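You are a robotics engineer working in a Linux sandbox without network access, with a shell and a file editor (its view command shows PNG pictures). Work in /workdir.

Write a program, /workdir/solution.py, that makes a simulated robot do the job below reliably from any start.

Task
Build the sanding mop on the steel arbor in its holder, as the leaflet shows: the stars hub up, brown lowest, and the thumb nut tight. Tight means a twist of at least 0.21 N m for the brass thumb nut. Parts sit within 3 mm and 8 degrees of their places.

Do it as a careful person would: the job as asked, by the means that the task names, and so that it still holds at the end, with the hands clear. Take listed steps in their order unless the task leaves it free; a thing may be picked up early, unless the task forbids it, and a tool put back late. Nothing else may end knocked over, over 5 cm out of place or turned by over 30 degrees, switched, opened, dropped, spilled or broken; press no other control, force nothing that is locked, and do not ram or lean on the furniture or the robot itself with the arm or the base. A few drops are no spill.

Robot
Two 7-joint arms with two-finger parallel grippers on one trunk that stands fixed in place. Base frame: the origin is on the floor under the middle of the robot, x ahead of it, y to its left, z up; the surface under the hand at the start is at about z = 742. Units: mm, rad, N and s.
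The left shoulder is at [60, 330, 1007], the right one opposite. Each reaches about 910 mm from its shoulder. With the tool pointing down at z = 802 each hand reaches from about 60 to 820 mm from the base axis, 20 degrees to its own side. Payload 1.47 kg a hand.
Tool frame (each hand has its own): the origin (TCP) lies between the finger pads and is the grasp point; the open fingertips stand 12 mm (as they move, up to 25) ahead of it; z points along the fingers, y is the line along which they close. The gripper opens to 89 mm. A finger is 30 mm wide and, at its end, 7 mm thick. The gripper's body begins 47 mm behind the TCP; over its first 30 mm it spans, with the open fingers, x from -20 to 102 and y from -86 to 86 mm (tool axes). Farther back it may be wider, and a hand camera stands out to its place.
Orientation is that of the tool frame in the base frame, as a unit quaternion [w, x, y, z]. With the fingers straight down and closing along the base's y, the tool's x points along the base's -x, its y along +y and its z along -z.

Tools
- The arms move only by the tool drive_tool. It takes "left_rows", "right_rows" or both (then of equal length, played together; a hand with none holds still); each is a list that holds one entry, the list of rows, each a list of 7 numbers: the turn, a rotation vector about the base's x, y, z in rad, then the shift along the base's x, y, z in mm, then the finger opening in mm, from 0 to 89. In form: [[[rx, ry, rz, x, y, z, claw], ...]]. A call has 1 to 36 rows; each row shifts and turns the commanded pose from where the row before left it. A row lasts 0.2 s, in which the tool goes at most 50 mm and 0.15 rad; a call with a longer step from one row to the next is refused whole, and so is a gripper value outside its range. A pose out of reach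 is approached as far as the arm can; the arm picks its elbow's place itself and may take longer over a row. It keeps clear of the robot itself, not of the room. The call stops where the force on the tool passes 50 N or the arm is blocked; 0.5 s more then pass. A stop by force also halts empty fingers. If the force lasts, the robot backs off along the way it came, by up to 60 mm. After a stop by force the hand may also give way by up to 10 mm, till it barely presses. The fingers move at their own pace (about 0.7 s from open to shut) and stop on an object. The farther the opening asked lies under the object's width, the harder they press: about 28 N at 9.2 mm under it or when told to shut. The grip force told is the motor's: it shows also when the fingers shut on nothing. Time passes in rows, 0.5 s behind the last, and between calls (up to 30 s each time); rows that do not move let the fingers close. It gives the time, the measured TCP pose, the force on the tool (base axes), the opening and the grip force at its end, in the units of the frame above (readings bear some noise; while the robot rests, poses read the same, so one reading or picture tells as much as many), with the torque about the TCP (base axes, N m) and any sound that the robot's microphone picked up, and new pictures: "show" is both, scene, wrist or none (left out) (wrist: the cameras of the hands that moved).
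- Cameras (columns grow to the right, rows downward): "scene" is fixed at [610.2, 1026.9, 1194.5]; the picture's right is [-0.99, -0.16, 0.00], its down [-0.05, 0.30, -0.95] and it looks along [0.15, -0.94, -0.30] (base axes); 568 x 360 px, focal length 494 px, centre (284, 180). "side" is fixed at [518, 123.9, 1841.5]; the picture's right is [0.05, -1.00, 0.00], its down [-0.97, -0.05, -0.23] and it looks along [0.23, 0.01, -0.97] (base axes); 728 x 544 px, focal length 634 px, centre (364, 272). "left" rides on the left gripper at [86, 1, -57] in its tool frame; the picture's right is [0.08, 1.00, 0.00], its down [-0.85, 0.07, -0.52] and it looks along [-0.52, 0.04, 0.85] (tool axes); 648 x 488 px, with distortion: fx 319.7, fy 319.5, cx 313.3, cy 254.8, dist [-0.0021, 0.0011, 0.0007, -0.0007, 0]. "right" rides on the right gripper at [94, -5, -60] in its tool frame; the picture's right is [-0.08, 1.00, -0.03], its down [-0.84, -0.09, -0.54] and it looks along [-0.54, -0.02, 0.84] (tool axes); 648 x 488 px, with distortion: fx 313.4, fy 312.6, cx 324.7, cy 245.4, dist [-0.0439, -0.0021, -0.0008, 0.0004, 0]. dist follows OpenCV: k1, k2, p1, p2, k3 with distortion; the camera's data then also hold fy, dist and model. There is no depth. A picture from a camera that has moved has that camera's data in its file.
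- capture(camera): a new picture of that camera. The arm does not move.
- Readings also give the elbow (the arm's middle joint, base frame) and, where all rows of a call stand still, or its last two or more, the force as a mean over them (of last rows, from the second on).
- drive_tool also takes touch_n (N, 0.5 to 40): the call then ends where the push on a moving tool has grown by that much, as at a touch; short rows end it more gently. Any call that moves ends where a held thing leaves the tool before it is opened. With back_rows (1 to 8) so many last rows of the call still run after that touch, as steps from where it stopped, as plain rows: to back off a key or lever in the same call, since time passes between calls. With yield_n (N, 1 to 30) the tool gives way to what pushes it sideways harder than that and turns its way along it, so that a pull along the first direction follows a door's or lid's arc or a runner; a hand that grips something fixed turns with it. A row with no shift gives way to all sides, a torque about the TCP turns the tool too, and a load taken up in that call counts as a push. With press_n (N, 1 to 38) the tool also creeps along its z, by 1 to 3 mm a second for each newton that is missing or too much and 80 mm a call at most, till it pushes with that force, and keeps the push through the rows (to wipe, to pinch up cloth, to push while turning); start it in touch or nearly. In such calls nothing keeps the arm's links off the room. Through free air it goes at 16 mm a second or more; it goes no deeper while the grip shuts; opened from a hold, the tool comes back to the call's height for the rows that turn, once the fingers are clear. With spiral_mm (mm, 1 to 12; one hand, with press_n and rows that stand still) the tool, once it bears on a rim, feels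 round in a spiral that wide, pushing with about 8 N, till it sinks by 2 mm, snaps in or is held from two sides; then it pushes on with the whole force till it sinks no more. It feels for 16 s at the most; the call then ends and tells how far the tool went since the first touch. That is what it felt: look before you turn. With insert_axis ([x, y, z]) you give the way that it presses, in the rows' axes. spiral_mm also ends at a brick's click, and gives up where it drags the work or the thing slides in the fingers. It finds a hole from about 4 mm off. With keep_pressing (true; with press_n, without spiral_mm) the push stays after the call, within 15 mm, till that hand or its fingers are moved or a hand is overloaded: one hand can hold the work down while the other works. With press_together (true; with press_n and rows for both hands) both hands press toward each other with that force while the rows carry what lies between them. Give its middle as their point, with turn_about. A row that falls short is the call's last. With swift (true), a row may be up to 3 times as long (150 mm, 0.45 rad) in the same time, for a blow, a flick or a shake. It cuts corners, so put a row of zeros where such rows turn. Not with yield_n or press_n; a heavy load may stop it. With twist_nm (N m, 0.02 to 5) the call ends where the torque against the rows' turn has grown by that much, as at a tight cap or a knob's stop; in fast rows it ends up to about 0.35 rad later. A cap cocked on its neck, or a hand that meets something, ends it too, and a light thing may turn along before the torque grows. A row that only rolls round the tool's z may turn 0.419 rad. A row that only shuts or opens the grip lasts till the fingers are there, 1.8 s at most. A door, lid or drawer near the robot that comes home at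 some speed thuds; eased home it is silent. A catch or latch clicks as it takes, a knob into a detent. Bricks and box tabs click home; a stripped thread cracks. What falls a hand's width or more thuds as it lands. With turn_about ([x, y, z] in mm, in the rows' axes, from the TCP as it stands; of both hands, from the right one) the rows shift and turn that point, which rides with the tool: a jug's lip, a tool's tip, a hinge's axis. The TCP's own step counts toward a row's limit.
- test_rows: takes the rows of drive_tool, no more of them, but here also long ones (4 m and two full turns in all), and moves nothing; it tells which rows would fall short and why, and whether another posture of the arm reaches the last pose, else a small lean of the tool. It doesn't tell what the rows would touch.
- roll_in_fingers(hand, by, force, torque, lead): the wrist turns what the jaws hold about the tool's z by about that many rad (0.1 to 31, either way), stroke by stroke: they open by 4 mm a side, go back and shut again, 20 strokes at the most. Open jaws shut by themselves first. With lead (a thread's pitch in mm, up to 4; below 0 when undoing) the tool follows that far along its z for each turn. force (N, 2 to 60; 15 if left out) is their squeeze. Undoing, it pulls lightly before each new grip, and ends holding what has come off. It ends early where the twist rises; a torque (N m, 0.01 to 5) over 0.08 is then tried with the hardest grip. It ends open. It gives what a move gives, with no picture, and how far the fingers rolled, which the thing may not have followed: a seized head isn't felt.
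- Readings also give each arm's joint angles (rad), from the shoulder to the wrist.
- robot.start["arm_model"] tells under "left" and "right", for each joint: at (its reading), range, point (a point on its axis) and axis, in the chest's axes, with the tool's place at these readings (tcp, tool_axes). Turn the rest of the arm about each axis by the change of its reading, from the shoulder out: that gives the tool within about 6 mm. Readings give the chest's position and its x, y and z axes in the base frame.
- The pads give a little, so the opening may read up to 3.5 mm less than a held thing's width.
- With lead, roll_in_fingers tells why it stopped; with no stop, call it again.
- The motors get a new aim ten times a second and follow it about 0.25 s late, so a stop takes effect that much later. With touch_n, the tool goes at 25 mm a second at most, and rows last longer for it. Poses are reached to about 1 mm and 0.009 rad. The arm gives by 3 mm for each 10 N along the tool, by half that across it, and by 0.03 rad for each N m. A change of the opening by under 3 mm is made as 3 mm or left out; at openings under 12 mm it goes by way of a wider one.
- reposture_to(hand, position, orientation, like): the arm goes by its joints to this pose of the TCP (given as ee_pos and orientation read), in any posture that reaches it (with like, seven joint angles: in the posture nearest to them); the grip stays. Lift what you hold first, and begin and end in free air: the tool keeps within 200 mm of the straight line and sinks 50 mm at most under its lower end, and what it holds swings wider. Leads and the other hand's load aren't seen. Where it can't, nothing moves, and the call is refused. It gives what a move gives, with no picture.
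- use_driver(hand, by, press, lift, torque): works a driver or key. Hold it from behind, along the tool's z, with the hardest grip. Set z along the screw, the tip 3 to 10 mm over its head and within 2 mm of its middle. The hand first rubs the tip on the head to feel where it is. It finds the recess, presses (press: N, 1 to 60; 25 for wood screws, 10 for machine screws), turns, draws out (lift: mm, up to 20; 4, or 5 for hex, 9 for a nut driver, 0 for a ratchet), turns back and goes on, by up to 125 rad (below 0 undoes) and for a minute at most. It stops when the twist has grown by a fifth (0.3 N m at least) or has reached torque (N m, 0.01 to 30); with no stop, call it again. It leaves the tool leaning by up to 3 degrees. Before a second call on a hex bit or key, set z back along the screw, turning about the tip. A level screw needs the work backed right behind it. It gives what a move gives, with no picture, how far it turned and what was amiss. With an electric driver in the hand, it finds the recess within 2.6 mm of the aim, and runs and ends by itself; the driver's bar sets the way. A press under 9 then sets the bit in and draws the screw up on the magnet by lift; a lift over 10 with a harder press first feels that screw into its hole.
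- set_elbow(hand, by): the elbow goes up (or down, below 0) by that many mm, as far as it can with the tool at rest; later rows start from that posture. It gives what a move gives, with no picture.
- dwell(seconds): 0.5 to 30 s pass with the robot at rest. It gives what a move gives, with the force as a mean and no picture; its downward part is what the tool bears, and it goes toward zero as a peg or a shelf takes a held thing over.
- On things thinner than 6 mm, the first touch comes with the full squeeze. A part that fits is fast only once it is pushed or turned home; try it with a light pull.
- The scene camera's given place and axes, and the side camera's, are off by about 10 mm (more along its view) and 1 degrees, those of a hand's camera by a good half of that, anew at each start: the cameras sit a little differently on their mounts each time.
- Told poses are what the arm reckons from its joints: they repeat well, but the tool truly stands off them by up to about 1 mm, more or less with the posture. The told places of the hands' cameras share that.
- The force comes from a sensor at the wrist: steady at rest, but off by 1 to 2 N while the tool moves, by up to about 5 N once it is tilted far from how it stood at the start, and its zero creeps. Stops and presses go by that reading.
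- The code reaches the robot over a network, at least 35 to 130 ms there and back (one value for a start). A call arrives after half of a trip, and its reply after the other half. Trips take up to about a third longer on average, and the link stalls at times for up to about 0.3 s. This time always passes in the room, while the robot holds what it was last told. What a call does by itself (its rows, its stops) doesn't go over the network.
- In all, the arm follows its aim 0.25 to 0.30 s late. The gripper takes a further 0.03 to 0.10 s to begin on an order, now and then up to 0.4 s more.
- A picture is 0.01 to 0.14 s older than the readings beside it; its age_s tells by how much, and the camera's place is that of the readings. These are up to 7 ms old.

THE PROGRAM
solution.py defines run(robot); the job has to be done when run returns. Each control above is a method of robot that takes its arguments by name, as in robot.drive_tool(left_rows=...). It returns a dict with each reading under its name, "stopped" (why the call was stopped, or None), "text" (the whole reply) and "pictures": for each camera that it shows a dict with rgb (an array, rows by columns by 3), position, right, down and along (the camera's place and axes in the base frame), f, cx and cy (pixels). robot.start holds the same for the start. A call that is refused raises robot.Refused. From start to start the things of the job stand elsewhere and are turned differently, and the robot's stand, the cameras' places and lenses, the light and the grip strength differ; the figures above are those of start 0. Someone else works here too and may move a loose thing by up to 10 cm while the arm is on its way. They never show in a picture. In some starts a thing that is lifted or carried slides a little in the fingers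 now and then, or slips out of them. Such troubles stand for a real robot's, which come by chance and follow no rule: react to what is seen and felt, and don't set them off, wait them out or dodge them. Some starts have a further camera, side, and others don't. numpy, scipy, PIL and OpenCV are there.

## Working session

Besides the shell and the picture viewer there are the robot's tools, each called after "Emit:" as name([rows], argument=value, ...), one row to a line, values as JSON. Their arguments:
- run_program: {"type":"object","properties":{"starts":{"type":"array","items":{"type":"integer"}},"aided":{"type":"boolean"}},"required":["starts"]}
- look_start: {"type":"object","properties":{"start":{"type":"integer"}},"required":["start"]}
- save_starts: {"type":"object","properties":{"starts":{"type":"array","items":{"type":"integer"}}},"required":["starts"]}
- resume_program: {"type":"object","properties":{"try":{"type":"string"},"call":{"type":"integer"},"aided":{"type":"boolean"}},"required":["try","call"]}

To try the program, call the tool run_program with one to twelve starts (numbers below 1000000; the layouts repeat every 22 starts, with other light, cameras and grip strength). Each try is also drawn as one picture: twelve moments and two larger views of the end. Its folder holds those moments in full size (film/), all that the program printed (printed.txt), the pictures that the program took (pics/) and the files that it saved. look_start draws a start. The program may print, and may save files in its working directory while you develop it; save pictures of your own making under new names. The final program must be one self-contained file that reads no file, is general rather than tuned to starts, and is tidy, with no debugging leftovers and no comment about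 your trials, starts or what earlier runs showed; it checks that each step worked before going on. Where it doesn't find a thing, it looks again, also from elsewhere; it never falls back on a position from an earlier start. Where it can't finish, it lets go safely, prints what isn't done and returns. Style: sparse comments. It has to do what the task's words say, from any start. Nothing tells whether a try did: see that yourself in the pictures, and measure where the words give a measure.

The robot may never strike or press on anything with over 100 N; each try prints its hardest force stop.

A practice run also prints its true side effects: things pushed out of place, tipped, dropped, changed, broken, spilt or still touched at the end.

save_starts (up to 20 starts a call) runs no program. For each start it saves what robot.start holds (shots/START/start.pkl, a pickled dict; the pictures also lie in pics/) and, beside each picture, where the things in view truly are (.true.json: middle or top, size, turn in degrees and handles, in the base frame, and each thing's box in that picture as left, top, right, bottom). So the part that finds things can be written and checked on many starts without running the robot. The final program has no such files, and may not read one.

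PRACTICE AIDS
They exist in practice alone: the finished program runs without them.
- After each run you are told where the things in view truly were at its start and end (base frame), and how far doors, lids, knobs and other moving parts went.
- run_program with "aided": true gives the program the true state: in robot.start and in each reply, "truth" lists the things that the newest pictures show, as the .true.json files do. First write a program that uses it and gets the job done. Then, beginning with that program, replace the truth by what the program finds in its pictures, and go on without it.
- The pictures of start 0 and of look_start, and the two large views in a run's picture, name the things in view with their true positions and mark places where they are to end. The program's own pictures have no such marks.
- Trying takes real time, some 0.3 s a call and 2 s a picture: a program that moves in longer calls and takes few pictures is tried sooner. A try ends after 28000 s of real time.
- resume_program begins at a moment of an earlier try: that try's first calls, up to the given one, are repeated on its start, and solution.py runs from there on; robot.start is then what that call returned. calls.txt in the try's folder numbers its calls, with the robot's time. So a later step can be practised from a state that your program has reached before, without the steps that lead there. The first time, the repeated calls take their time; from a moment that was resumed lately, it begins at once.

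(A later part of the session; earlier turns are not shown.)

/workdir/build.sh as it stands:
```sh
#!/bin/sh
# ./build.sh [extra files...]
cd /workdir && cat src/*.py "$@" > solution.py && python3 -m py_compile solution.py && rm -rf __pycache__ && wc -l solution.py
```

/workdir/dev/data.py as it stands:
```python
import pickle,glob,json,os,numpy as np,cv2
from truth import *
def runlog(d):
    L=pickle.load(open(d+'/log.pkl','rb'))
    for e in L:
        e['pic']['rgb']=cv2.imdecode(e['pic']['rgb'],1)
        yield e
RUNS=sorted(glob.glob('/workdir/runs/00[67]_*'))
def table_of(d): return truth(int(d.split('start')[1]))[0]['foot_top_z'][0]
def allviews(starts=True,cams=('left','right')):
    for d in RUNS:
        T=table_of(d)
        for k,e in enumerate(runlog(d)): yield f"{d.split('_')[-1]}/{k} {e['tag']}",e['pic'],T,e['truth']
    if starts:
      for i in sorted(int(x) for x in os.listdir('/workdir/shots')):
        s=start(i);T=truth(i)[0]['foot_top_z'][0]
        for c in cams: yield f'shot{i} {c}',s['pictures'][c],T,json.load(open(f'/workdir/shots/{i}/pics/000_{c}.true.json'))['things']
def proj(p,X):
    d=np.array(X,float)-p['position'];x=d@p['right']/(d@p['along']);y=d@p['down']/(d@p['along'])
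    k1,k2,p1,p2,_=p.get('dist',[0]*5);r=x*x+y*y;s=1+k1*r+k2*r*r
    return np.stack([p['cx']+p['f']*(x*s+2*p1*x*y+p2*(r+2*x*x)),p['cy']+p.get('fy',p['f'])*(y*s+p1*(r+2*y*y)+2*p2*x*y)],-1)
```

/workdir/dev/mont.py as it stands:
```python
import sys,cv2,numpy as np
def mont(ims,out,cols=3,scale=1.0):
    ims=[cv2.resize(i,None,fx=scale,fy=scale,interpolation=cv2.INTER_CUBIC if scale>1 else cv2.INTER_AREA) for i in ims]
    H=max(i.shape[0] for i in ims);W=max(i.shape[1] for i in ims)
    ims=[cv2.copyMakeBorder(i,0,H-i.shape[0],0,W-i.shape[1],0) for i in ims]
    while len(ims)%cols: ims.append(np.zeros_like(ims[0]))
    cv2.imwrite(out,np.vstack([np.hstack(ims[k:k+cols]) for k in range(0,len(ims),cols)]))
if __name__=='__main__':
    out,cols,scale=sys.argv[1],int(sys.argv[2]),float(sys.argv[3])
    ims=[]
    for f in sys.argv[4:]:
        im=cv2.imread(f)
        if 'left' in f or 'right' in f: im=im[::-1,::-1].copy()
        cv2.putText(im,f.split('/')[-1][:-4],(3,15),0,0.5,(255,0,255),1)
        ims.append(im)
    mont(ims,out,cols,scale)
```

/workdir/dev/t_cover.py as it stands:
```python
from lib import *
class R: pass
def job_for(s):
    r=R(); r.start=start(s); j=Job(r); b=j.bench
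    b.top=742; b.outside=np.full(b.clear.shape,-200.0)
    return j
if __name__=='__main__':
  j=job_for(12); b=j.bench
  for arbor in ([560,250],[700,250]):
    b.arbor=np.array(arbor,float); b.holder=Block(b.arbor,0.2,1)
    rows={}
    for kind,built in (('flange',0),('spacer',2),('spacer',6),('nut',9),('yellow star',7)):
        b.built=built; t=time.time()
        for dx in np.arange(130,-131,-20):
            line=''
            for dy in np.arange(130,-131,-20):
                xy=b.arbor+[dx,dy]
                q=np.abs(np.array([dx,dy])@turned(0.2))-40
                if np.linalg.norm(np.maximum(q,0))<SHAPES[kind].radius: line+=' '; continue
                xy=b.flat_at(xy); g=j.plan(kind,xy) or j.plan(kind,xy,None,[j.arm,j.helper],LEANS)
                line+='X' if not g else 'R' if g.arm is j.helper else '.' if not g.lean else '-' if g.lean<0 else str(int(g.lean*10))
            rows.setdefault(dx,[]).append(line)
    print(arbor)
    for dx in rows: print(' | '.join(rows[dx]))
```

```bash
cd /workdir; cat src/d_bench.py src/e_arm.py; cat dev/trace.py dev/drop2.py dev/pics.py
```

```text
class Part:
    """A part as long as it lies in one place."""

    def __init__(self, sighting):
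        self.sightings, self.kind, self.xy, self.there = [], sighting.kind, sighting.xy, True

    def like(self, kind):
        return abs(SHAPES[kind].radius - SHAPES[self.kind].radius) < 2

    def woodiness(self):
        hand = self.sightings[0].view.hand
        return np.median([woodiness(seen.rim) for seen in self.sightings if seen.view.hand == hand])


def doubt(sighting):
    return math.hypot(0.4, 0.0014 * np.linalg.norm(sighting.ray))


class Bench:
    """What the hand cameras have shown of the bench so far."""
    MAP_MIDDLE, MAP_HALF, MAP_STEP = np.array([600.0, 0.0]), 1000, 4

    def __init__(self):
        self.mounts = {hand: np.zeros(6) for hand in SHOULDERS}
        self.trued = set()
        self.top = BENCH_ABOUT
        self.tracks = []
        self.wood_limit = 0.0
        self.arbor = self.holder = self.outside = None
        self.clear = np.zeros((2 * self.MAP_HALF // self.MAP_STEP + 1,) * 2, bool)
        self.built = 0

    def parts(self, kind=None):
        return [part for part in self.tracks if part.there and kind in (None, part.kind)]

    def lacks(self, kind, parts=None):
        return len(self.parts(kind) if parts is None else parts) < ORDER[self.built:].count(kind)

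    def lies_free(self, part):
        return all(apart(part.xy, other.xy) > SHAPES[part.kind].radius + SHAPES[other.kind].radius - 3
                   for other in self.parts() if other is not part)

    def flat_at(self, xy):
        return Lie(at_height(xy, self.top), np.array([0, 0, 1.0]))

    def note(self, view):
        """Takes in a picture; gives the parts that it shows, each with its sighting."""
        trued, shown = view.hand in self.trued, {}
        for seen in find_parts(view, self.top):
            if self.behind_stack(seen):
                continue
            near = [part for part in self.parts() if part.like(seen.kind) and apart(part.xy, seen.xy) < 30]
            part = min(near, key=lambda part: apart(part.xy, seen.xy), default=None)
            if part and trued and apart(part.xy, seen.xy) > 4 * (doubt(seen) + min(map(doubt, part.sightings))):
                part.there, part = False, None
            if part is None:
                part = Part(seen)
                self.tracks.append(part)
            part.sightings.append(seen)
            shown[part] = seen
        if trued:
            for part in self.parts():
                if part not in shown and view.shows_bench(at_height(part.xy + 11 * SPOKES[None], self.top + 9)).all():
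                    part.there = False
        self.sum_up()
        if trued:
            self.chart(view)
        return shown

    def fallen(self, views, kind, near, others):
        """How a part lies that is neither on the arbor nor one of the others, or None."""
        colours = [seen.rim.inside - seen.view.bench for part in self.tracks if part.kind == kind
                   for seen in part.sightings]
        taken = np.array([self.arbor] + [part.xy for part in others])

        def allowed(xy):
            return (np.linalg.norm(xy[:, None] - taken, axis=-1).min(1) > 14) & (self.beyond(xy) < 10)

        corners = at_height(near - 220, self.top), at_height(near + 220, self.top + SEATS[self.built] + 20)
        return find_fallen(views, kind, np.median(colours, 0), *corners, allowed)

    def behind_stack(self, seen):
        if self.arbor is None:
            return False
        heights = np.arange(seen.mark, SEATS[self.built] + 1, 4)
        return any(apart(seen.view.meet(seen.ray, self.top + up), self.arbor) < HOLDER_HALF for up in heights)

    def beside_holder(self, xy):
        return np.abs((xy - self.holder.xy) @ turned(self.holder.yaw)).max(-1) - HOLDER_HALF

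    def sum_up(self):
        for part in self.parts():
            places = [seen.view.meet(seen.ray, self.top + seen.mark) for seen in part.sightings]
            part.xy = np.average(places, 0, [doubt(seen) ** -4 for seen in part.sightings])
            kinds = [seen.kind for seen in reversed(part.sightings)]
            part.kind = max(kinds, key=kinds.count)
            part.there = self.holder is None or self.beside_holder(part.xy) > 7
        washers = [part for part in self.parts() if part.like("flange")]
        scores = sorted(part.woodiness() for part in washers if len(part.sightings) > 2)
        flanges, spacers = (ORDER[self.built:].count(kind) for kind in ("flange", "spacer"))
        if flanges and spacers and len(scores) == flanges + spacers and scores[flanges] > scores[flanges - 1] + 0.6:
            self.wood_limit = (scores[flanges] + scores[flanges - 1]) / 2
        for part in washers:
            part.kind = "spacer" if part.woodiness() > self.wood_limit else "flange"

    def true_cameras(self):
        """Finds the cameras' mounts and the bench's height that make all sightings of each part agree."""
        pairs = [(index, seen) for index, part in enumerate(self.tracks) if len(part.sightings) > 1
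                 for seen in part.sightings]
        if len(pairs) < 6:
            return
        track, hand, place, axes, ray, mark, sigma = map(np.array, zip(*(
            (index, list(SHOULDERS).index(seen.view.hand), seen.view.told_place, seen.view.told_axes,
             seen.ray / np.linalg.norm(seen.ray), seen.mark, doubt(seen)) for index, seen in pairs)))
        share = (track[:, None] == track) * (np.einsum("nj,nj->n", axes[:, 2], ray) / sigma) ** 2
        share /= share.sum(1, keepdims=True)

        def misfit(guess):
            mount = guess[:12].reshape(2, 6)[hand]
            eye = place + np.einsum("nij,nj->ni", axes, mount[:, :3])
            way = np.einsum("nij,nj->ni", axes, Rot.from_rotvec(mount[:, 3:]).apply(ray))
            hits = eye + way * ((guess[12] + mark - eye[:, 2]) / way[:, 2])[:, None]
            miss = np.cross(share @ hits - eye, way) / sigma[:, None]
            miss /= (1 + (miss ** 2).sum(1, keepdims=True) / 4) ** 0.35
            return np.r_[miss.ravel(), (guess - expected) / spread]

        expected, spread = np.r_[np.zeros(12), BENCH_ABOUT], np.array([6, 6, 10, 0.012, 0.012, 0.012] * 2 + [8])
        best = least_squares(misfit, np.r_[(*self.mounts.values(), self.top)], x_scale=spread).x
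        self.mounts.update(zip(SHOULDERS, best[:12].reshape(2, 6)))
        self.top = best[12]
        self.sum_up()

    def review(self, views):
        """Trues a camera by its first pictures, then takes them in anew."""
        self.true_cameras()
        self.trued.add(views[0].hand)
        for part in self.tracks:
            part.sightings = [seen for seen in part.sightings if seen.view not in views]
        self.tracks = [part for part in self.tracks if part.sightings]
        self.sum_up()
        for view in views:
            self.note(view)
        self.true_cameras()

    def chart(self, view):
        """Keeps, for each place, how far it lies outside what was seen as bench; below 0 inside."""
        places = grid(self.MAP_MIDDLE, self.MAP_HALF, self.MAP_STEP)
        steep = np.linalg.norm(view.slant(places, self.top), axis=-1) < 1.5
        bare = steep & view.shows_bench(at_height(places, self.top))
        self.clear |= cv2.morphologyEx(np.uint8(bare), cv2.MORPH_OPEN, np.ones((3, 3))) > 0
        for xy, radius in [(self.arbor, 75)] + [(part.xy, SHAPES[part.kind].radius + 12) for part in self.parts()]:
            self.clear |= np.linalg.norm(places - xy, axis=-1) < radius
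        clear = cv2.morphologyEx(np.uint8(self.clear), cv2.MORPH_CLOSE, np.ones((7, 7)))
        self.outside = self.MAP_STEP * (cv2.distanceTransform(1 - clear, cv2.DIST_L2, 5)
                                        - cv2.distanceTransform(clear, cv2.DIST_L2, 5))

    def beyond(self, xy):
        cells = np.rint((xy - self.MAP_MIDDLE + self.MAP_HALF) / self.MAP_STEP).astype(int)
        return self.outside[tuple(np.clip(cells, 0, len(self.outside) - 1).T)]

    def clearance(self, points, built=None, skip=None):
        """The least room between the points and all but skip. Unknown ground counts as a steep bank."""
        xy, up, built = points[:, :2], points[:, 2] - self.top, self.built if built is None else built
        loose = [(part.xy, part.kind, 0) for part in self.parts() if part is not skip and apart(part.xy, xy[0]) < 220]
        posts = [(self.arbor, ARBOR_RADIUS + 4, ARBOR_TOP)]
        for at, kind, base in loose + [(self.arbor, *fitted) for fitted in zip(ORDER[:built], SEATS)][-2:]:
            shape = SHAPES[kind]
            posts += [(at, shape.radius, base + shape.foot), (at, shape.width / 2, base + shape.height)]
        gaps = [np.maximum(np.hypot(*(xy - middle).T) - radius, up - height) for middle, radius, height in posts]
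        return np.min(gaps + [np.maximum(self.beside_holder(xy), up - HOLDER_TOP), 0.45 * up - self.beyond(xy)])

    def free_spots(self, radius):
        """Places for a part to be put down, the roomiest and nearest to the arbor first."""
        spots = grid(self.arbor, 330, 15).reshape(-1, 2)
        room = self.room_at(spots) - radius
        cost = np.linalg.norm(spots - self.arbor, axis=1) - 6 * np.minimum(room, 40)
        return [spots[index] for index in np.argsort(cost) if room[index] > 12]

    def room_at(self, xy):
        discs = [(self.arbor, 95)] + [(part.xy, SHAPES[part.kind].radius) for part in self.parts()]
        return np.min([-self.beyond(xy) - 25] + [np.linalg.norm(xy - at, axis=-1) - radius for at, radius in discs], 0)


def fingertips(opening):
    """How far the fingertips stand ahead of the TCP."""
    return np.interp(opening, [0, 20, 30, 40, 50, 60, 89], [24.3, 25, 25, 24, 22.7, 21, 12.3])


@functools.lru_cache
def hand_points(width):
    """Points that fill the fingers, knuckles, body, camera and wrist, in the tool frame, ready for a part so wide."""
    half, tip = min(width + JAW_ROOM, 89) / 2, fingertips(width)
    boxes = [((-15, 15), (half, half + 7), (tip - 8, tip)), ((-15, 15), (half, half + 13), (tip - 40, tip - 8)),
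             ((-20, 20), (half, half + 46), (tip - 95, tip - 40)), ((-37, 37), (0, 52), (-130, -47)),
             ((-54, -37), (0, 18), (-126, -87)), ((37, 112), (0, 22), (-125, -40)), ((-45, 45), (0, 45), (-280, -130))]
    points = np.concatenate([
        np.stack(np.meshgrid(*(np.linspace(a, b, 2 + int((b - a) / step)) for (a, b), step in zip(box, (10, 10, 30)))),
                 -1).reshape(-1, 3) for box in boxes])
    return np.concatenate([points, points * [1, -1, 1]])


class Arm:
    """roll turns the camera's side of the hand away from straight outward; lean tips the fingers to that side."""
    UPPER_ARM, FOREARM, FOREARM_KINK, TO_WRIST, WRIST_ASIDE, REACH = 298, 351, 0.222, 247, 76, 632

    def __init__(self, robot, name):
        self.robot, self.name, self.shoulder, self.side = robot, name, SHOULDERS[name], np.sign(SHOULDERS[name][1])
        self.read(robot.start)
        self.take_pose()
        self.claw = self.width
        self.eye = (robot.start["pictures"][name]["position"] - self.pos) @ self.axes

    def read(self, reply):
        w, x, y, z = reply[self.name + "_orientation"]
        self.pos = np.array(reply[self.name + "_ee_pos"], float)
        self.axes = Rot.from_quat([x, y, z, w]).as_matrix()
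        self.width, self.elbow = reply[self.name + "_width"], np.array(reply[self.name + "_elbow"], float)
        self.wrist = reply[self.name + "_joint angles"][6] * self.side
        return reply

    def take_pose(self):
        roll = math.atan2(self.axes[0, 1], -self.axes[1, 1]) - self.heading(self.pos)
        self.roll = self.wrist + math.remainder(roll - self.wrist, 2 * math.pi)
        self.aim, self.lean = self.pos, math.atan2(self.axes[2, 0], -self.axes[2, 2])

    def heading(self, place):
        return math.atan2(place[1] - self.shoulder[1], place[0] - self.shoulder[0])

    def out(self, distance, heading, z):
        """A place at a distance from the shoulder; headings grow to the arm's own side."""
        return at_height(self.shoulder[:2] + turned(self.side * heading)[:, 0] * distance, z)

    def axes_at(self, place, roll, lean):
        return Rot.from_euler("ZY", [self.heading(place) + roll, -lean]).as_matrix() * [1, -1, -1]

    def wrist_at(self, place, roll, lean):
        along = self.axes_at(place, roll, lean)[:, 2]
        back = place - self.TO_WRIST * along
        aside = np.cross(along, np.cross(self.shoulder - back, along))
        return back + self.WRIST_ASIDE * aside / np.linalg.norm(aside)

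    def overreach(self, place, roll=0.0, lean=0.0):
        return np.linalg.norm(self.wrist_at(place, roll, lean) - self.shoulder) - self.REACH

    def wrist_angles(self, place, roll, lean):
        """How far the wrist is bent and twisted with the elbow up."""
        way = self.wrist_at(place, roll, lean) - self.shoulder
        span, flat = np.linalg.norm(way), np.linalg.norm(way[:2])
        at_wrist = math.acos(min(1, (self.FOREARM ** 2 + span ** 2 - self.UPPER_ARM ** 2) / (2 * self.FOREARM * span)))
        pitch = math.atan2(way[2], flat) - at_wrist - self.FOREARM_KINK
        x, y, z = at_height(way[:2] / flat * math.cos(pitch), math.sin(pitch)) @ self.axes_at(place, roll, lean)
        return math.acos(z), math.atan2(y, x)

    def handy(self, place, roll, lean):
        """The nearest place within reach where the upper arm doesn't lean back, toward things that aren't seen."""
        *flat, up = self.wrist_at(place, roll, lean) - self.shoulder
        nearest = math.sqrt(max(0, self.FOREARM ** 2 - (up - self.UPPER_ARM) ** 2)) - 40
        shift = max(0, nearest - math.hypot(*flat)) - max(0, self.overreach(place, roll, lean))
        return place + shift * at_height(turned(self.heading(place))[:, 0], 0)

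    def hand_at(self, kind, place, roll, lean):
        return place + hand_points(SHAPES[kind].width) @ self.axes_at(place, roll, lean).T

    def outline(self, kind, place, roll, lean):
        """Points on the hand and under the forearm."""
        line = np.linspace(self.wrist_at(place, roll, lean), self.shoulder, 40)[:16]
        aside = at_height(turned(self.heading(place))[:, 1], 0)
        forearm = [line + 50 * (x * aside + [0, 0, z]) for x, z in ring(24)[12:]]
        return np.concatenate([self.hand_at(kind, place, roll, lean), *forearm])

    def drive(self, rows, **options):
        rows = np.array(rows, float)
        rows[:, 6] = np.clip(rows[:, 6], 0, 89)
        reply = self.read(self.robot.drive_tool(**{self.name + "_rows": [rows.tolist()]}, **options))
        self.claw, self.aim = rows[-1, 6], self.aim + rows[:, 3:6].sum(0)
        if reply["stopped"] or "press_n" in options or np.linalg.norm(self.aim - self.pos) > 4:
            self.take_pose()
        # The commanded pose isn't told: it is reckoned from the rows and drawn toward the readings.
        self.aim = self.aim + 0.4 * (self.pos - self.aim)
        return not reply["stopped"]

    def path(self, begin, end, steps):
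        """Poses (place, roll, lean) on an arc about the shoulder."""
        ends = [(apart(place, self.shoulder), self.side * self.heading(place), place[2], *angles)
                for place, *angles in (begin, end)]
        return [(self.out(*pose[:3]), *pose[3:]) for pose in np.linspace(*ends, steps + 1)]

    def go(self, place, roll=None, lean=None, claw=None, step=40.0, aloft=False, **options):
        """Moves to a pose; tells whether it went without a stop."""
        begin = self.aim, self.roll, self.lean
        end = place, self.roll if roll is None else roll, self.lean if lean is None else lean
        askew = Rot.from_matrix(self.axes @ self.axes_at(*begin).T).as_rotvec()
        for count in itertools.count(max(1, math.ceil(np.linalg.norm(place - self.aim) / step))):
            poses = self.path(begin, end, count)
            frames = (Rot.from_rotvec(np.linspace(askew, 0 * askew, count + 1))
                      * Rot.from_matrix(np.array([self.axes_at(*pose) for pose in poses])))
            turns, shifts = frames[1:] * frames[:-1].inv(), np.diff([pose[0] for pose in poses], axis=0)
            if turns.magnitude().max() < 0.145 and np.linalg.norm(shifts, axis=1).max() < 1.1 * step:
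                break
        rows = np.c_[turns.as_rotvec(), shifts, [self.claw if claw is None else claw] * count]
        self.roll, self.lean = end[1:]
        for leg in np.array_split(rows, math.ceil(count / (16 if aloft else 36))):
            if aloft:
                self.raise_elbow()
            if not self.drive(leg, **options):
                return False
        return True

    def raise_elbow(self):
        """Keeps the elbow over the line from shoulder to hand, away from the walls."""
        for _ in range(2):
            if abs((self.elbow - self.shoulder)[:2] @ turned(self.heading(self.pos))[:, 1]) > 65:
                self.read(self.robot.set_elbow(hand=self.name, by=250))

    def jaws(self, opening):
        self.drive([[0, 0, 0, 0, 0, 0, opening]])

    def press(self, force, **options):
        self.drive([[0, 0, 0, 0, 0, 0, self.claw]] * 3, press_n=force, **options)

    def holds(self, kind):
        return -3.5 < self.width - SHAPES[kind].width < 2

    def screw(self, twist):
        """Gives how far the fingers rolled and whether the twist was reached."""
        reply = self.read(self.robot.roll_in_fingers(hand=self.name, by=31, lead=PITCH, torque=twist))
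        self.take_pose()
        self.claw = self.width
        return reply["fingers rolled"], "rose to the torque" in reply["text"]


# ---- development trace (not part of the final program) ----
import time as _time, traceback as _tb
_F = open("log.txt", "w"); _T0 = _time.time(); _D = [0]
np.set_printoptions(precision=2, suppress=True, linewidth=250)
def _log(*a):
    print(" " * _D[0] + " ".join(str(x) for x in a), file=_F, flush=True)
def _fmt(x):
    if isinstance(x, Arm): return x.name
    if isinstance(x, Part): return f"<{x.kind} {x.xy} n{len(x.sightings)}>"
    if isinstance(x, Grasp): return f"G({x.arm.name} r{x.roll:.2f} l{x.lean:.2f} room{x.room:.1f})"
    if isinstance(x, dict): return "{" + " ".join(f"{p.kind[:2]}{np.round(s.xy).astype(int).tolist()}" for p, s in x.items()) + "}"
    if isinstance(x, Lie): return f"Lie({np.round(x.base, 1)} {x.up})"
    if isinstance(x, float): return f"{x:.2f}"
    if isinstance(x, View) or callable(x): return "."
    if isinstance(x, list): return "[" + ",".join(map(_fmt, x)) + "]"
    return str(x)
def _wrap(cls, name, enter=True, after=None):
    f = getattr(cls, name)
    def g(self, *a, **k):
        if enter: _log(">", name, *map(_fmt, a), f"(wall {_time.time()-_T0:.0f})")
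        _D[0] += 1
        try:
            r = f(self, *a, **k)
        except Exception as e:
            if not getattr(e, "told", 0): e.told = 1; _log("!!", name, type(e).__name__, e)
            raise
        finally:
            _D[0] -= 1
        if not enter or r is not None: _log("=", name, *([] if enter else map(_fmt, a)), "->", _fmt(r), after(self) if after else "")
        return r
    setattr(cls, name, g)
for _n in "survey measure_arbor pick put_down make_room take fit thread feels_seated sees_on_arbor tighten finish look_down retrieve lay_flat seize turn_over".split():
    if hasattr(Job, _n): _wrap(Job, _n)
_wrap(Job, "offset_in_hand", False); _wrap(Bench, "note", False); _wrap(Bench, "fallen", False)
_wrap(Bench, "true_cameras", False, lambda b: f"top {b.top:.2f} {np.r_[(*b.mounts.values(),)]*([1,1,1,1e3,1e3,1e3]*2)} arbor {b.arbor} wood {b.wood_limit:.2f}")
class _Proxy:
    def __init__(self, robot):
        self.r, self.start, self.Refused, self.n, self.last, self.known = robot, robot.start, robot.Refused, 0, robot.start, set()
        self.truth(robot.start)
    def truth(self, r):
        for t in r.get("truth") or []:
            key = (t["name"], tuple(t["centre"]), t.get("tilt"))
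            if key not in self.known and "leaflet" not in t["name"]:
                self.known.add(key); _log("  T", t["name"], t["centre"], "tilt", t.get("tilt"), t.get("foot_top_z"))
    def __getattr__(self, name):
        def call(**k):
            r = getattr(self.r, name)(**k); self.n += 1
            h = k.get("hand") or k.get("camera") or ("left" if "left_rows" in k else "right")
            if name == "capture":
                _log(f"#{self.n} capture", h)
            else:
                rows = np.array(k.get(h + "_rows", [[[0] * 7]])[0])
                _log(f"#{self.n}", h[0], r["time_s"], "d", np.round(rows[:, 3:6].sum(0), 1), "c", round(rows[-1, 6]), {a: b for a, b in k.items() if "rows" not in a} or "", "->", r[h + "_ee_pos"],
                     "F", r[h + "_force"], "w", r[h + "_width"], r[h + "_gripper_force"], "j7 %.1f" % r[h + "_joint angles"][6], "ex", round(r[h + "_elbow"][0]), "el", round(float((np.array(r[h + "_elbow"]) - SHOULDERS[h])[:2] @ turned(math.atan2(*(r[h + "_ee_pos"] - SHOULDERS[h])[1::-1]))[:, 1])), " | ".join(r["text"].split("chest axes")[1].split("\n")[1:])[:260])
            self.truth(r)
            return r
        return call
_run = run
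def run(robot):
    try:
        _run(_Proxy(robot))
    except Exception:
        _log(_tb.format_exc()); print(_tb.format_exc()[-600:])
    _log("END", f"(wall {_time.time()-_T0:.0f})")

# ---- practice: let each part fall once on its way to the arbor ----
_rng = np.random.default_rng()
_thread = Job.thread; _dropped = set()
def _thread_drop(self, index):
    if index in _dropped: return _thread(self, index)
    _dropped.add(index)
    a, kind = self.arm, ORDER[index]
    rng = np.random.default_rng(int(abs(self.robot.start["left_ee_pos"][0]) * 10) + index)
    k, n = round(rng.uniform(2, 9), 1), round(rng.uniform(0, 6.28), 1)
    self.travel(a, self.bench.arbor + k * turned(n)[:, 0])
    a.jaws(SHAPES[kind].width + 12); self.hold = None; self.astray = kind, a.pos[:2]
    self.robot.dwell(seconds=2)
    seen = {}
    for cam in self.robot.start["pictures"]:
        if cam != "right":
            for t in self.robot.capture(camera=cam)["truth"]: seen[(t["name"], tuple(t["centre"]))] = t
    _log("DROP", index, kind, f"row {k}/{n}", [(np.round(np.array(t["centre"]) - at_height(self.bench.arbor, self.bench.top)).tolist(), t["tilt"]) for t in seen.values() if kind.split()[0] in t["name"]])
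    raise Again("dropped")
Job.thread = _thread_drop
Job.tighten = lambda self: None
from lib import *
import re
def pics_of(run,hand='left'):
    out=[]
    for f in sorted(glob.glob(f'{run}/pics/*_{hand}.png')):
        j=json.load(open(f[:-3]+'json')); j['rgb']=cv2.imread(f)[...,::-1].copy(); j['file']=f
        out.append(j)
    return out
def state_of(run):
    l=[x for x in open(run+'/log.txt') if 'true_cameras' in x][-1]
    top=float(re.search(r'top ([\d.]+)',l)[1]); a=re.findall(r'\[([^\]]*)\]',l)
    m=np.array(a[0].split(),float).reshape(2,6)/[1,1,1,1e3,1e3,1e3]
    return top,dict(zip(SHOULDERS,m)),np.array(a[1].split(),float)
```

```bash
cd /workdir; sed -i 's/retrieve lay_flat seize/retrieve lift_fallen seize/' dev/trace.py; cat dev/lib.py | head -30; cat dev/t_fall2.py | head -60; grep -h DROP runs/023_start*/log.txt | cut -c1-150
```

```text
import sys,time,glob; sys.path.insert(0,'/workdir/dev')
from data import *
from mont import mont
exec(''.join(open(f).read() for f in sorted(glob.glob('/workdir/src/*.py'))))
np.set_printoptions(precision=2,suppress=True,linewidth=200)
KIND={'metal':'flange','wooden':'spacer','brass':'nut','brown':'brown star','red':'red star','orange':'orange star','yellow':'yellow star'}
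def kind_of(t): return KIND.get(t['name'].split()[0])
def zero(): return {'left':np.zeros(6),'right':np.zeros(6)}
def crop(v,pic,xy,z,text,half=50,size=160):
    c=v.project(at_height(xy,z)); r=max(12,int(half/v.grain(xy,z)))
    im=cv2.getRectSubPix(pic['rgb'],(2*r,2*r),(float(c[0]),float(c[1])))[::-1,::-1,::-1]
    im=cv2.resize(im,(size,size),interpolation=cv2.INTER_CUBIC)
    for i,l in enumerate(text.split('\n')): cv2.putText(im,l,(2,11+12*i),0,0.38,(255,0,255),1)
    return im
from t_cover import *
j=job_for(12); b=j.bench
for arbor in ([575,300],[680,250]):
  b.arbor=np.array(arbor,float); b.holder=Block(b.arbor,0.1,1)
  def sh(g): return 'X' if not g else f'{g.arm.name[0]}{g.roll:.1f}/{g.lean:.2f}'
  for kind,built,r,z,tilt in (('brown star',1,76,24,.55),('yellow star',7,76,24,.55),('flange',0,26,41,.08),('spacer',2,35,56.5,0),('spacer',6,35,100.5,0),('flange',8,35,122.5,0),('nut',9,35,122.5,0)):
    b.built=built; out=[]
    for d in ring(8):
        rr=r if r<50 else 36+40/np.abs(d).max()
        lie=Lie(at_height(b.arbor+rr*d@turned(.1).T,b.top+z+6),at_height(d@turned(.1).T*math.sin(tilt),math.cos(tilt)))
        out.append(sh(j.plan(kind,lie,None,[j.arm,j.helper],LEANS)))
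    print(arbor,kind,built,out)
 DROP 0 flange row 2.6/0.1 [([170.0, 21.0, 6.0], 180), ([-109.0, -81.0, 6.0], 0)]
 DROP 1 brown star row 8.1/4.6 [([-0.0, -10.0, 160.0], 38)]
 DROP 0 flange row 6.9/5.9 [([102.0, -40.0, 5.0], 0), ([-151.0, 84.0, 5.0], 0)]
 DROP 1 brown star row 8.3/4.4 [([-19.0, -87.0, 7.0], 180)]
 DROP 0 flange row 4.3/3.9 [([-5.0, 135.0, 5.0], 0), ([-112.0, -118.0, 20.0], 90)]
 DROP 0 flange row 8.5/5.5 [([-14.0, -252.0, 7.0], 0), ([53.0, -114.0, 11.0], 0)]
 DROP 1 brown star row 2.3/3.1 [([-5.0, -0.0, 159.0], 47)]
 DROP 2 spacer row 8.6/2.3 [([-165.0, 35.0, 6.0], 0), ([38.0, 190.0, 6.0], 0), ([-150.0, 73.0, 6.0], 0)]
 DROP 3 red star row 3.1/3.8 [([0.0, 1.0, 83.0], 0)]
 DROP 4 spacer row 5.2/5.4 [([62.0, -67.0, 6.0], 0), ([38.0, 190.0, 6.0], 0), ([0.0, 1.0, 72.0], 0)]
 DROP 5 orange star row 7.4/2.0 [([-5.0, 9.0, 160.0], 35)]
```

```bash
cd /workdir; ./build.sh dev/trace.py dev/drop2.py
```

```text
1295 solution.py
```

Emit:
run_program(starts=[13,14,3,5,8,10], aided=true)

```text
start 13: the program ran to its end; ended at 932 s after 574 calls; force stops 0; side effects: none; picture: runs/025_start13/film.png
truly, at the start (base frame, mm): metal flange middle [516.0, 365.0, 751.0], turned -146.0 degrees; brown sanding star middle [688.0, 524.0, 753.0], turned -35.0 degrees; wooden spacer middle [386.0, 275.0, 751.0], turned 8.0 degrees; red sanding star middle [556.0, 516.0, 753.0], turned 105.0 degrees; wooden spacer middle [665.0, 340.0, 751.0], turned -89.0 degrees; orange sanding star middle [594.0, 102.0, 753.0], turned 52.0 degrees; wooden spacer middle [723.0, 395.0, 751.0], turned 15.0 degrees; yellow sanding star middle [441.0, 104.0, 753.0], turned 51.0 degrees; metal flange middle [462.0, 218.0, 751.0], turned -17.0 degrees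; brass thumb nut middle [664.0, 198.0, 752.0], turned 126.0 degrees; steel arbor middle [572.0, 299.0, 827.0], turned -90.0 degrees
truly, at the end (base frame, mm): metal flange middle [572.0, 299.0, 882.0], turned 117.0 degrees; brown sanding star middle [572.0, 299.0, 805.0], turned 151.0 degrees; red sanding star middle [572.0, 299.0, 827.0], turned 36.0 degrees; orange sanding star middle [572.0, 299.0, 849.0], turned -113.0 degrees; yellow sanding star middle [572.0, 299.0, 871.0], turned 100.0 degrees; brass thumb nut middle [572.0, 299.0, 901.0], turned -138.0 degrees; steel arbor middle [572.0, 299.0, 827.0], turned -90.0 degrees
Trying again: dropped.
Trying again: dropped.
Trying again: the upturned brown star slipped out of the fingers.
Trying again: dropped.
Trying again: dropped.
Trying again: dropped.
Trying again: dropped.
Trying again: dropped.
Trying again: dropped.
Trying again: dropped.
Trying again: the flange slipped out of the fingers.
Trying again: dropped.
The mop is built and its nut is tight.

start 14: the program ran to its end; ended at 843 s after 512 calls; force stops 0; side effects: none; picture: runs/025_start14/film.png
truly, at the start (base frame, mm): metal flange middle [609.0, 508.0, 744.0], turned 10.0 degrees; brown sanding star middle [594.0, 145.0, 746.0], turned -149.0 degrees; wooden spacer middle [665.0, 241.0, 744.0], turned 140.0 degrees; red sanding star middle [802.0, 657.0, 746.0], turned -157.0 degrees; wooden spacer middle [740.0, 466.0, 744.0], turned 131.0 degrees; orange sanding star middle [497.0, 357.0, 746.0], turned 63.0 degrees; wooden spacer middle [502.0, 581.0, 744.0], turned -141.0 degrees; yellow sanding star middle [539.0, 672.0, 746.0], turned -127.0 degrees; metal flange middle [486.0, 494.0,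 744.0], turned -61.0 degrees; brass thumb nut middle [491.0, 264.0, 745.0], turned -43.0 degrees; steel arbor middle [637.0, 410.0, 820.0], turned -95.0 degrees
truly, at the end (base frame, mm): brown sanding star middle [637.0, 410.0, 798.0], turned 113.0 degrees; red sanding star middle [637.0, 409.0, 820.0], turned -54.0 degrees; orange sanding star middle [637.0, 410.0, 842.0], turned -168.0 degrees; yellow sanding star middle [637.0, 410.0, 864.0], turned -87.0 degrees; metal flange middle [637.0, 410.0, 875.0], turned 179.0 degrees; brass thumb nut middle [637.0, 410.0, 894.0], turned 109.0 degrees; steel arbor middle [637.0, 410.0, 820.0], turned -94.0 degrees
Trying again: dropped.
Trying again: dropped.
Trying again: dropped.
Trying again: dropped.
Trying again: the red star wasn't where it had been seen.
Trying again: the red star wasn't where it had been seen.
Trying again: dropped.
Trying again: dropped.
Trying again: dropped.
Trying again: dropped.
Trying again: dropped.
Trying again: dropped.
The mop is built and its nut is tight.

start 3: the program ran to its end; ended at 854 s after 502 calls; force stops 0; side effects: none; picture: runs/025_start3/film.png
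truly, at the start (base frame, mm): metal flange middle [564.0, 27.0, 748.0], turned 162.0 degrees; brown sanding star middle [500.0, 525.0, 750.0], turned -25.0 degrees; wooden spacer middle [419.0, 319.0, 748.0], turned -101.0 degrees; red sanding star middle [661.0, 623.0, 750.0], turned 138.0 degrees; wooden spacer middle [616.0, 469.0, 748.0], turned 77.0 degrees; orange sanding star middle [447.0, 87.0, 750.0], turned -82.0 degrees; wooden spacer middle [649.0, 387.0, 748.0], turned -75.0 degrees; yellow sanding star middle [627.0, 138.0, 750.0], turned 28.0 degrees; metal flange middle [425.0, 431.0, 748.0], turned 137.0 degrees; brass thumb nut middle [472.0, 213.0, 749.0], turned -29.0 degrees; steel arbor middle [578.0, 280.0, 824.0], turned -91.0 degrees
truly, at the end (base frame, mm): brown sanding star middle [578.0, 280.0, 803.0], turned 9.0 degrees; red sanding star middle [578.0, 280.0, 824.0], turned 101.0 degrees; orange sanding star middle [578.0, 280.0, 846.0], turned -62.0 degrees; yellow sanding star middle [578.0, 280.0, 868.0], turned 34.0 degrees; metal flange middle [799.0, 107.0, 748.0], turned 90.0 degrees; brass thumb nut middle [472.0, 213.0, 749.0], turned -29.0 degrees; steel arbor middle [578.0, 280.0, 824.0], turned -90.0 degrees
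Trying again: dropped.
Trying again: dropped.
Trying again: the brown star wasn't found again.
Trying again: the fingers didn't get a true hold of the upturned brown star.
Trying again: the fingers didn't get a true hold of the upturned brown star.
Trying again: the fingers didn't get a true hold of the upturned brown star.
Trying again: the fingers didn't get a true hold of the upturned brown star.
Trying again: the spacer wasn't where it had been seen.
Trying again: dropped.
Trying again: dropped.
Trying again: dropped.
Trying again: dropped.
Trying again: dropped.
Trying again: the fingers met something over the flange.
Trying again: the left arm was held up on its way.
Trying again: the left arm was held up on its way.
Not finished: the left arm was held up on its way. Not fitted: flange, nut.

start 5: the program ran to its end; ended at 691 s after 439 calls; force stops 0; side effects: none; picture: runs/025_start5/film.png
truly, at the start (base frame, mm): metal flange middle [672.0, 433.0, 742.0], turned 29.0 degrees; brown sanding star middle [691.0, 28.0, 743.0], turned 0.0 degrees; wooden spacer middle [316.0, 158.0, 741.0], turned -145.0 degrees; red sanding star middle [569.0, -48.0, 743.0], turned 59.0 degrees; wooden spacer middle [473.0, 181.0, 741.0], turned -149.0 degrees; orange sanding star middle [701.0, 534.0, 743.0], turned 138.0 degrees; wooden spacer middle [585.0, 163.0, 741.0], turned 106.0 degrees; yellow sanding star middle [446.0, 387.0, 743.0], turned 141.0 degrees; metal flange middle [457.0, 261.0, 742.0], turned -51.0 degrees; brass thumb nut middle [720.0, 312.0, 743.0], turned 151.0 degrees; steel arbor middle [575.0, 260.0, 818.0], turned -88.0 degrees
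truly, at the end (base frame, mm): metal flange middle [575.0, 261.0, 873.0], turned -87.0 degrees; brown sanding star middle [575.0, 260.0, 796.0], turned 15.0 degrees; red sanding star middle [575.0, 261.0, 818.0], turned 153.0 degrees; orange sanding star middle [575.0, 260.0, 840.0], turned 99.0 degrees; yellow sanding star middle [575.0, 261.0, 862.0], turned 55.0 degrees; brass thumb nut middle [575.0, 260.0, 892.0], turned 119.0 degrees; steel arbor middle [575.0, 260.0, 818.0], turned -88.0 degrees
Trying again: dropped.
Trying again: dropped.
Trying again: dropped.
Trying again: dropped.
Trying again: dropped.
Trying again: dropped.
Trying again: dropped.
Trying again: the flange slipped out of the fingers.
Trying again: dropped.
The mop is built and its nut is tight.

start 8: the program ran to its end; ended at 929 s after 581 calls; force stops 0; side effects: mop flange1 on the floor; picture: runs/025_start8/film.png
truly, at the start (base frame, mm): metal flange middle [453.0, 442.0, 748.0], turned 64.0 degrees; brown sanding star middle [734.0, 547.0, 749.0], turned 111.0 degrees; wooden spacer middle [697.0, 387.0, 747.0], turned -90.0 degrees; red sanding star middle [353.0, 179.0, 749.0], turned -137.0 degrees; wooden spacer middle [694.0, 311.0, 747.0], turned 66.0 degrees; orange sanding star middle [669.0, 87.0, 749.0], turned 152.0 degrees; wooden spacer middle [647.0, 254.0, 747.0], turned -33.0 degrees; yellow sanding star middle [541.0, 146.0, 749.0], turned -118.0 degrees; metal flange middle [429.0, 151.0, 748.0], turned -73.0 degrees; brass thumb nut middle [359.0, 301.0, 749.0], turned 155.0 degrees; steel arbor middle [580.0, 294.0, 824.0], turned -92.0 degrees
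truly, at the end (base frame, mm): brown sanding star middle [580.0, 294.0, 802.0], turned -128.0 degrees; red sanding star middle [580.0, 294.0, 824.0], turned -133.0 degrees; orange sanding star middle [580.0, 294.0, 846.0], turned -174.0 degrees; yellow sanding star middle [580.0, 294.0, 868.0], turned -170.0 degrees; brass thumb nut middle [359.0, 301.0, 749.0], turned 155.0 degrees; steel arbor middle [580.0, 294.0, 824.0], turned -92.0 degrees
Trying again: dropped.
Trying again: dropped.
Trying again: dropped.
Trying again: dropped.
Trying again: dropped.
Trying again: dropped.
Trying again: dropped.
Trying again: the spacer slid in the fingers.
Trying again: the spacer didn't go over the arbor's tip.
Trying again: the spacer slipped out of the fingers.
Trying again: the spacer slid in the fingers.
Trying again: the spacer slid in the fingers.
Trying again: the spacer slid in the fingers.
Trying again: dropped.
Trying again: the yellow star slipped out of the fingers.
Trying again: the yellow star slipped out of the fingers.
Trying again: dropped.
Not finished: the hands can't get at the fallen flange. Not fitted: flange, nut.

start 10: the program ran to its end; ended at 438 s after 230 calls; force stops 0; side effects: mop flange0 on the floor; picture: runs/025_start10/film.png
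truly, at the start (base frame, mm): metal flange middle [600.0, 154.0, 749.0], turned 100.0 degrees; brown sanding star middle [648.0, 388.0, 750.0], turned 20.0 degrees; wooden spacer middle [424.0, 95.0, 748.0], turned 146.0 degrees; red sanding star middle [405.0, 320.0, 750.0], turned -178.0 degrees; wooden spacer middle [711.0, -75.0, 748.0], turned -47.0 degrees; orange sanding star middle [559.0, -130.0, 750.0], turned 15.0 degrees; wooden spacer middle [371.0, 19.0, 748.0], turned 131.0 degrees; yellow sanding star middle [689.0, 23.0, 750.0], turned 96.0 degrees; metal flange middle [676.0, 128.0, 749.0], turned -167.0 degrees; brass thumb nut middle [453.0, -56.0, 750.0], turned 25.0 degrees; steel arbor middle [568.0, 84.0, 825.0], turned -88.0 degrees
truly, at the end (base frame, mm): brown sanding star middle [648.0, 388.0, 750.0], turned 20.0 degrees; wooden spacer middle [424.0, 95.0, 748.0], turned 146.0 degrees; red sanding star middle [405.0, 320.0, 750.0], turned -178.0 degrees; wooden spacer middle [711.0, -75.0, 748.0], turned -47.0 degrees; orange sanding star middle [559.0, -130.0, 750.0], turned 15.0 degrees; wooden spacer middle [371.0, 19.0, 748.0], turned 131.0 degrees; yellow sanding star middle [689.0, 23.0, 750.0], turned 96.0 degrees; metal flange middle [676.0, 128.0, 749.0], turned -167.0 degrees; brass thumb nut middle [453.0, -56.0, 750.0], turned 25.0 degrees
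Trying again: dropped.
Trying again: the fingers didn't get a true hold of the flange.
Trying again: the fingers didn't get a true hold of the flange.
Trying again: the fingers didn't get a true hold of the flange.
Trying again: the fingers didn't get a true hold of the flange.
Trying again: the fingers didn't get a true hold of the flange.
Trying again: the fingers didn't get a true hold of the flange.
Not finished: the fingers didn't get a true hold of the flange. Not fitted: flange, brown star, spacer, red star, spacer, orange star, spacer, yellow star, flange, nut.
```

```bash
cd /workdir; grep -h DROP runs/025_start*/log.txt | cut -c1-130 | awk '{print}' | grep -v ', 0)\]$' ; echo; grep -n -e 'DROP' -e '!!' -e fallen -e turn_over -e '> seize' runs/025_start3/log.txt | cut -c1-190 | head -50
```

```text
 DROP 0 flange row 5.5/2.2 [([-937.0, -599.0, -722.0], 118), ([107.0, 44.0, 4.0], 0), ([-1005.0, -569.0, -722.0], 118), ([-1060.0,
 DROP 1 brown star row 8.1/4.6 [([-2.0, -11.0, 161.0], 37)]
 DROP 3 red star row 3.7/4.7 [([-2.0, -6.0, 161.0], 36)]
 DROP 4 spacer row 4.6/5.9 [([-186.0, -24.0, 6.0], 0), ([0.0, 0.0, 72.0], 180), ([91.0, -50.0, 6.0], 180)]
 DROP 5 orange star row 3.7/0.6 [([5.0, 4.0, 160.0], 38)]
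 DROP 6 spacer row 4.1/4.5 [([25.0, -146.0, 5.0], 180), ([0.0, 1.0, 70.0], 180), ([0.0, 1.0, 92.0], 180)]
 DROP 7 yellow star row 8.8/0.8 [([62.0, 39.0, 37.0], 45)]
 DROP 9 nut row 3.2/3.7 [([-30.0, -203.0, 6.0], 180)]
 DROP 1 brown star row 8.3/4.4 [([-3.0, -11.0, 159.0], 35)]
 DROP 3 red star row 8.6/1.9 [([-33.0, 80.0, 27.0], 29)]
 DROP 5 orange star row 6.2/2.2 [([-6.0, 7.0, 159.0], 35)]
 DROP 6 spacer row 6.5/0.2 []
 DROP 7 yellow star row 7.4/4.5 [([-2.0, -10.0, 159.0], 36)]
 DROP 1 brown star row 2.3/3.1 [([-6.0, 1.0, 159.0], 52)]
 DROP 2 spacer row 8.6/2.3 []
 DROP 3 red star row 3.1/3.8 []
 DROP 4 spacer row 5.2/5.4 []
 DROP 5 orange star row 7.4/2.0 []
 DROP 6 spacer row 4.6/5.1 [([0.0, 1.0, 71.0], 0), ([0.0, 1.0, 93.0], 0), ([2.0, -140.0, 9.0], 10)]
 DROP 2 spacer row 8.2/2.6 []
 DROP 3 red star row 8.5/4.9 []
 DROP 5 orange star row 5.0/5.0 [([2.0, -7.0, 159.0], 36)]
 DROP 9 nut row 7.3/5.9 [([182.0, -38.0, 15.0], 90)]
 DROP 0 flange row 7.8/4.6 []
 DROP 2 spacer row 3.5/2.5 [([117.0, 94.0, 5.0], 0), ([116.0, 18.0, 5.0], 0), ([-38.0, 57.0, 19.0], 127)]
 DROP 3 red star row 4.3/1.6 [([0.0, 8.0, 159.0], 39)]
 DROP 4 spacer row 5.7/2.7 [([-244.0, 88.0, 4.0], 0), ([0.0, 1.0, 70.0], 0), ([48.0, 151.0, 4.0], 180)]
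 DROP 5 orange star row 3.0/4.1 [([-2.0, -2.0, 158.0], 37)]
 DROP 6 spacer row 6.5/2.3 [([-68.0, 69.0, 4.0], 180), ([0.0, 1.0, 70.0], 0), ([0.0, 1.0, 92.0], 180)]
 DROP 7 yellow star row 6.7/4.3 [([-2.0, -9.0, 159.0], 37)]

66:   > seize G(left r0.00 l0.00 room32.8) Lie([425.2 430.4 741.7] [0. 0. 1.]) 2 (wall 31)
83: DROP 0 flange row 8.5/5.5 [([-14.0, -252.0, 6.0], 0), ([221.0, -172.0, 6.0], 0)]
88: !! fit Again dropped
111:   > seize G(left r0.00 l0.00 room38.3) Lie([563.   26.8 741.7] [0. 0. 1.]) 2 (wall 53)
145:   > seize G(left r0.00 l0.00 room50.0) Lie([500.5 523.4 741.7] [0. 0. 1.]) 2 (wall 72)
161: DROP 1 brown star row 2.3/3.1 [([-6.0, 1.0, 159.0], 52)]
167: !! fit Again dropped
223:   = fallen [.,.,.] brown star [575.8 280.1] [] -> None 
236:   !! retrieve Again the brown star wasn't found again
294:   = fallen [.,.,.] brown star [575.8 280.1] [] -> Lie([589.3 267.8 874.5] [ 0.18 -0.68 -0.71]) 
295:   > lift_fallen brown star Lie([589.3 267.8 874.5] [ 0.18 -0.68 -0.71]) (wall 148)
300:    > seize G(left r1.92 l-0.25 room20.5) Lie([591.6 259.  865.2] [-0.18  0.68  0.71]) 10 (wall 153)
310:     !! seize Again the fingers didn't get a true hold of the upturned brown star
373:   = fallen [.,.,.] brown star [591.59 259.02] [] -> Lie([499.7 294.1 766.8] [ 0.45  0.   -0.89]) 
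374:   > lift_fallen brown star Lie([499.7 294.1 766.8] [ 0.45  0.   -0.89]) (wall 189)
377:    > seize G(left r-2.88 l-0.25 room6.4) Lie([505.5 294.1 755.1] [-0.45 -0.    0.89]) 10 (wall 195)
384:     !! seize Again the fingers didn't get a true hold of the upturned brown star
399:   = fallen [.,.,.] brown star [505.5 294.1] [] -> Lie([492.8 295.5 757. ] [ 0.16 -0.01 -0.99]) 
400:   > lift_fallen brown star Lie([492.8 295.5 757. ] [ 0.16 -0.01 -0.99]) (wall 208)
404:    > seize G(left r2.40 l-0.25 room14.7) Lie([494.9 295.3 744.1] [-0.16  0.01  0.99]) 10 (wall 213)
410:     !! seize Again the fingers didn't get a true hold of the upturned brown star
425:   = fallen [.,.,.] brown star [494.91 295.28] [] -> Lie([493.3 290.1 757.4] [ 0.19  0.02 -0.98]) 
426:   > lift_fallen brown star Lie([493.3 290.1 757.4] [ 0.19  0.02 -0.98]) (wall 226)
432:    > seize G(left r2.64 l-0.25 room18.6) Lie([495.8 290.3 744.6] [-0.19 -0.02  0.98]) 10 (wall 234)
438:     !! seize Again the fingers didn't get a true hold of the upturned brown star
453:   = fallen [.,.,.] brown star [495.76 290.34] [] -> Lie([494.2 289.  755.3] [ 0.   -0.01 -1.  ]) 
454:   > lift_fallen brown star Lie([494.2 289.  755.3] [ 0.   -0.01 -1.  ]) (wall 248)
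460:    > seize G(left r2.64 l-0.25 room18.4) Lie([494.2 288.9 742.3] [-0.    0.01  1.  ]) 10 (wall 256)
467:  > turn_over (wall 260)
491:   = fallen [.,.,.] brown star [472.62 444.36] [] -> Lie([464.6 452.  742.5] [0. 0. 1.]) 
500:   > seize G(left r0.00 l0.00 room59.0) Lie([464.7 451.9 742.9] [0. 0. 1.]) 2 (wall 291)
535:   !! pick Again the spacer wasn't where it had been seen
547:   > seize G(left r1.20 l0.00 room23.2) Lie([690.4 344.4 742.7] [0. 0. 1.]) 2 (wall 317)
562: DROP 2 spacer row 8.6/2.3 []
567: !! fit Again dropped
590:   > seize G(left r0.24 l0.00 room15.8) Lie([418.4 318.4 742.7] [0. 0. 1.]) 2 (wall 339)
618:   > seize G(left r0.00 l0.00 room77.5) Lie([661.5 622.3 742.5] [0. 0. 1.]) 2 (wall 362)
630: DROP 3 red star row 3.1/3.8 []
635: !! fit Again dropped
692:   = fallen [.,.,.] red star [575.5 277.8] [] -> Lie([583.  291.8 889.7] [ 0.25  0.19 -0.95]) 
693:   > lift_fallen red star Lie([583.  291.8 889.7] [ 0.25  0.19 -0.95]) (wall 405)
697:    > seize G(left r-2.16 l-0.25 room33.7) Lie([586.2 294.4 877.4] [-0.25 -0.19  0.95]) 10 (wall 410)
701:     !! seize Again the fingers didn't get a true hold of the upturned red star
720:   > seize G(left r0.00 l0.00 room69.6) Lie([615.8 467.5 742.6] [0. 0. 1.]) 2 (wall 417)
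732: DROP 4 spacer row 5.2/5.4 []
737: !! fit Again dropped
751:   = fallen [.,.,.] spacer [580.2 275.2] [<spacer [429.2  427.77] n18>] -> Lie([640.1 196.8 746.6] [0.04 0.05 1.  ]) 
752:   > lift_fallen spacer Lie([640.1 196.8 746.6] [0.04 0.05 1.  ]) (wall 437)
754:    > seize G(left r-0.72 l0.00 room8.6) Lie([640.1 196.8 743.6] [0.04 0.05 1.  ]) 10 (wall 439)
776:   > seize G(left r0.00 l0.00 room33.4) Lie([531.8 428.  742.6] [0. 0. 1.]) 2 (wall 456)
```

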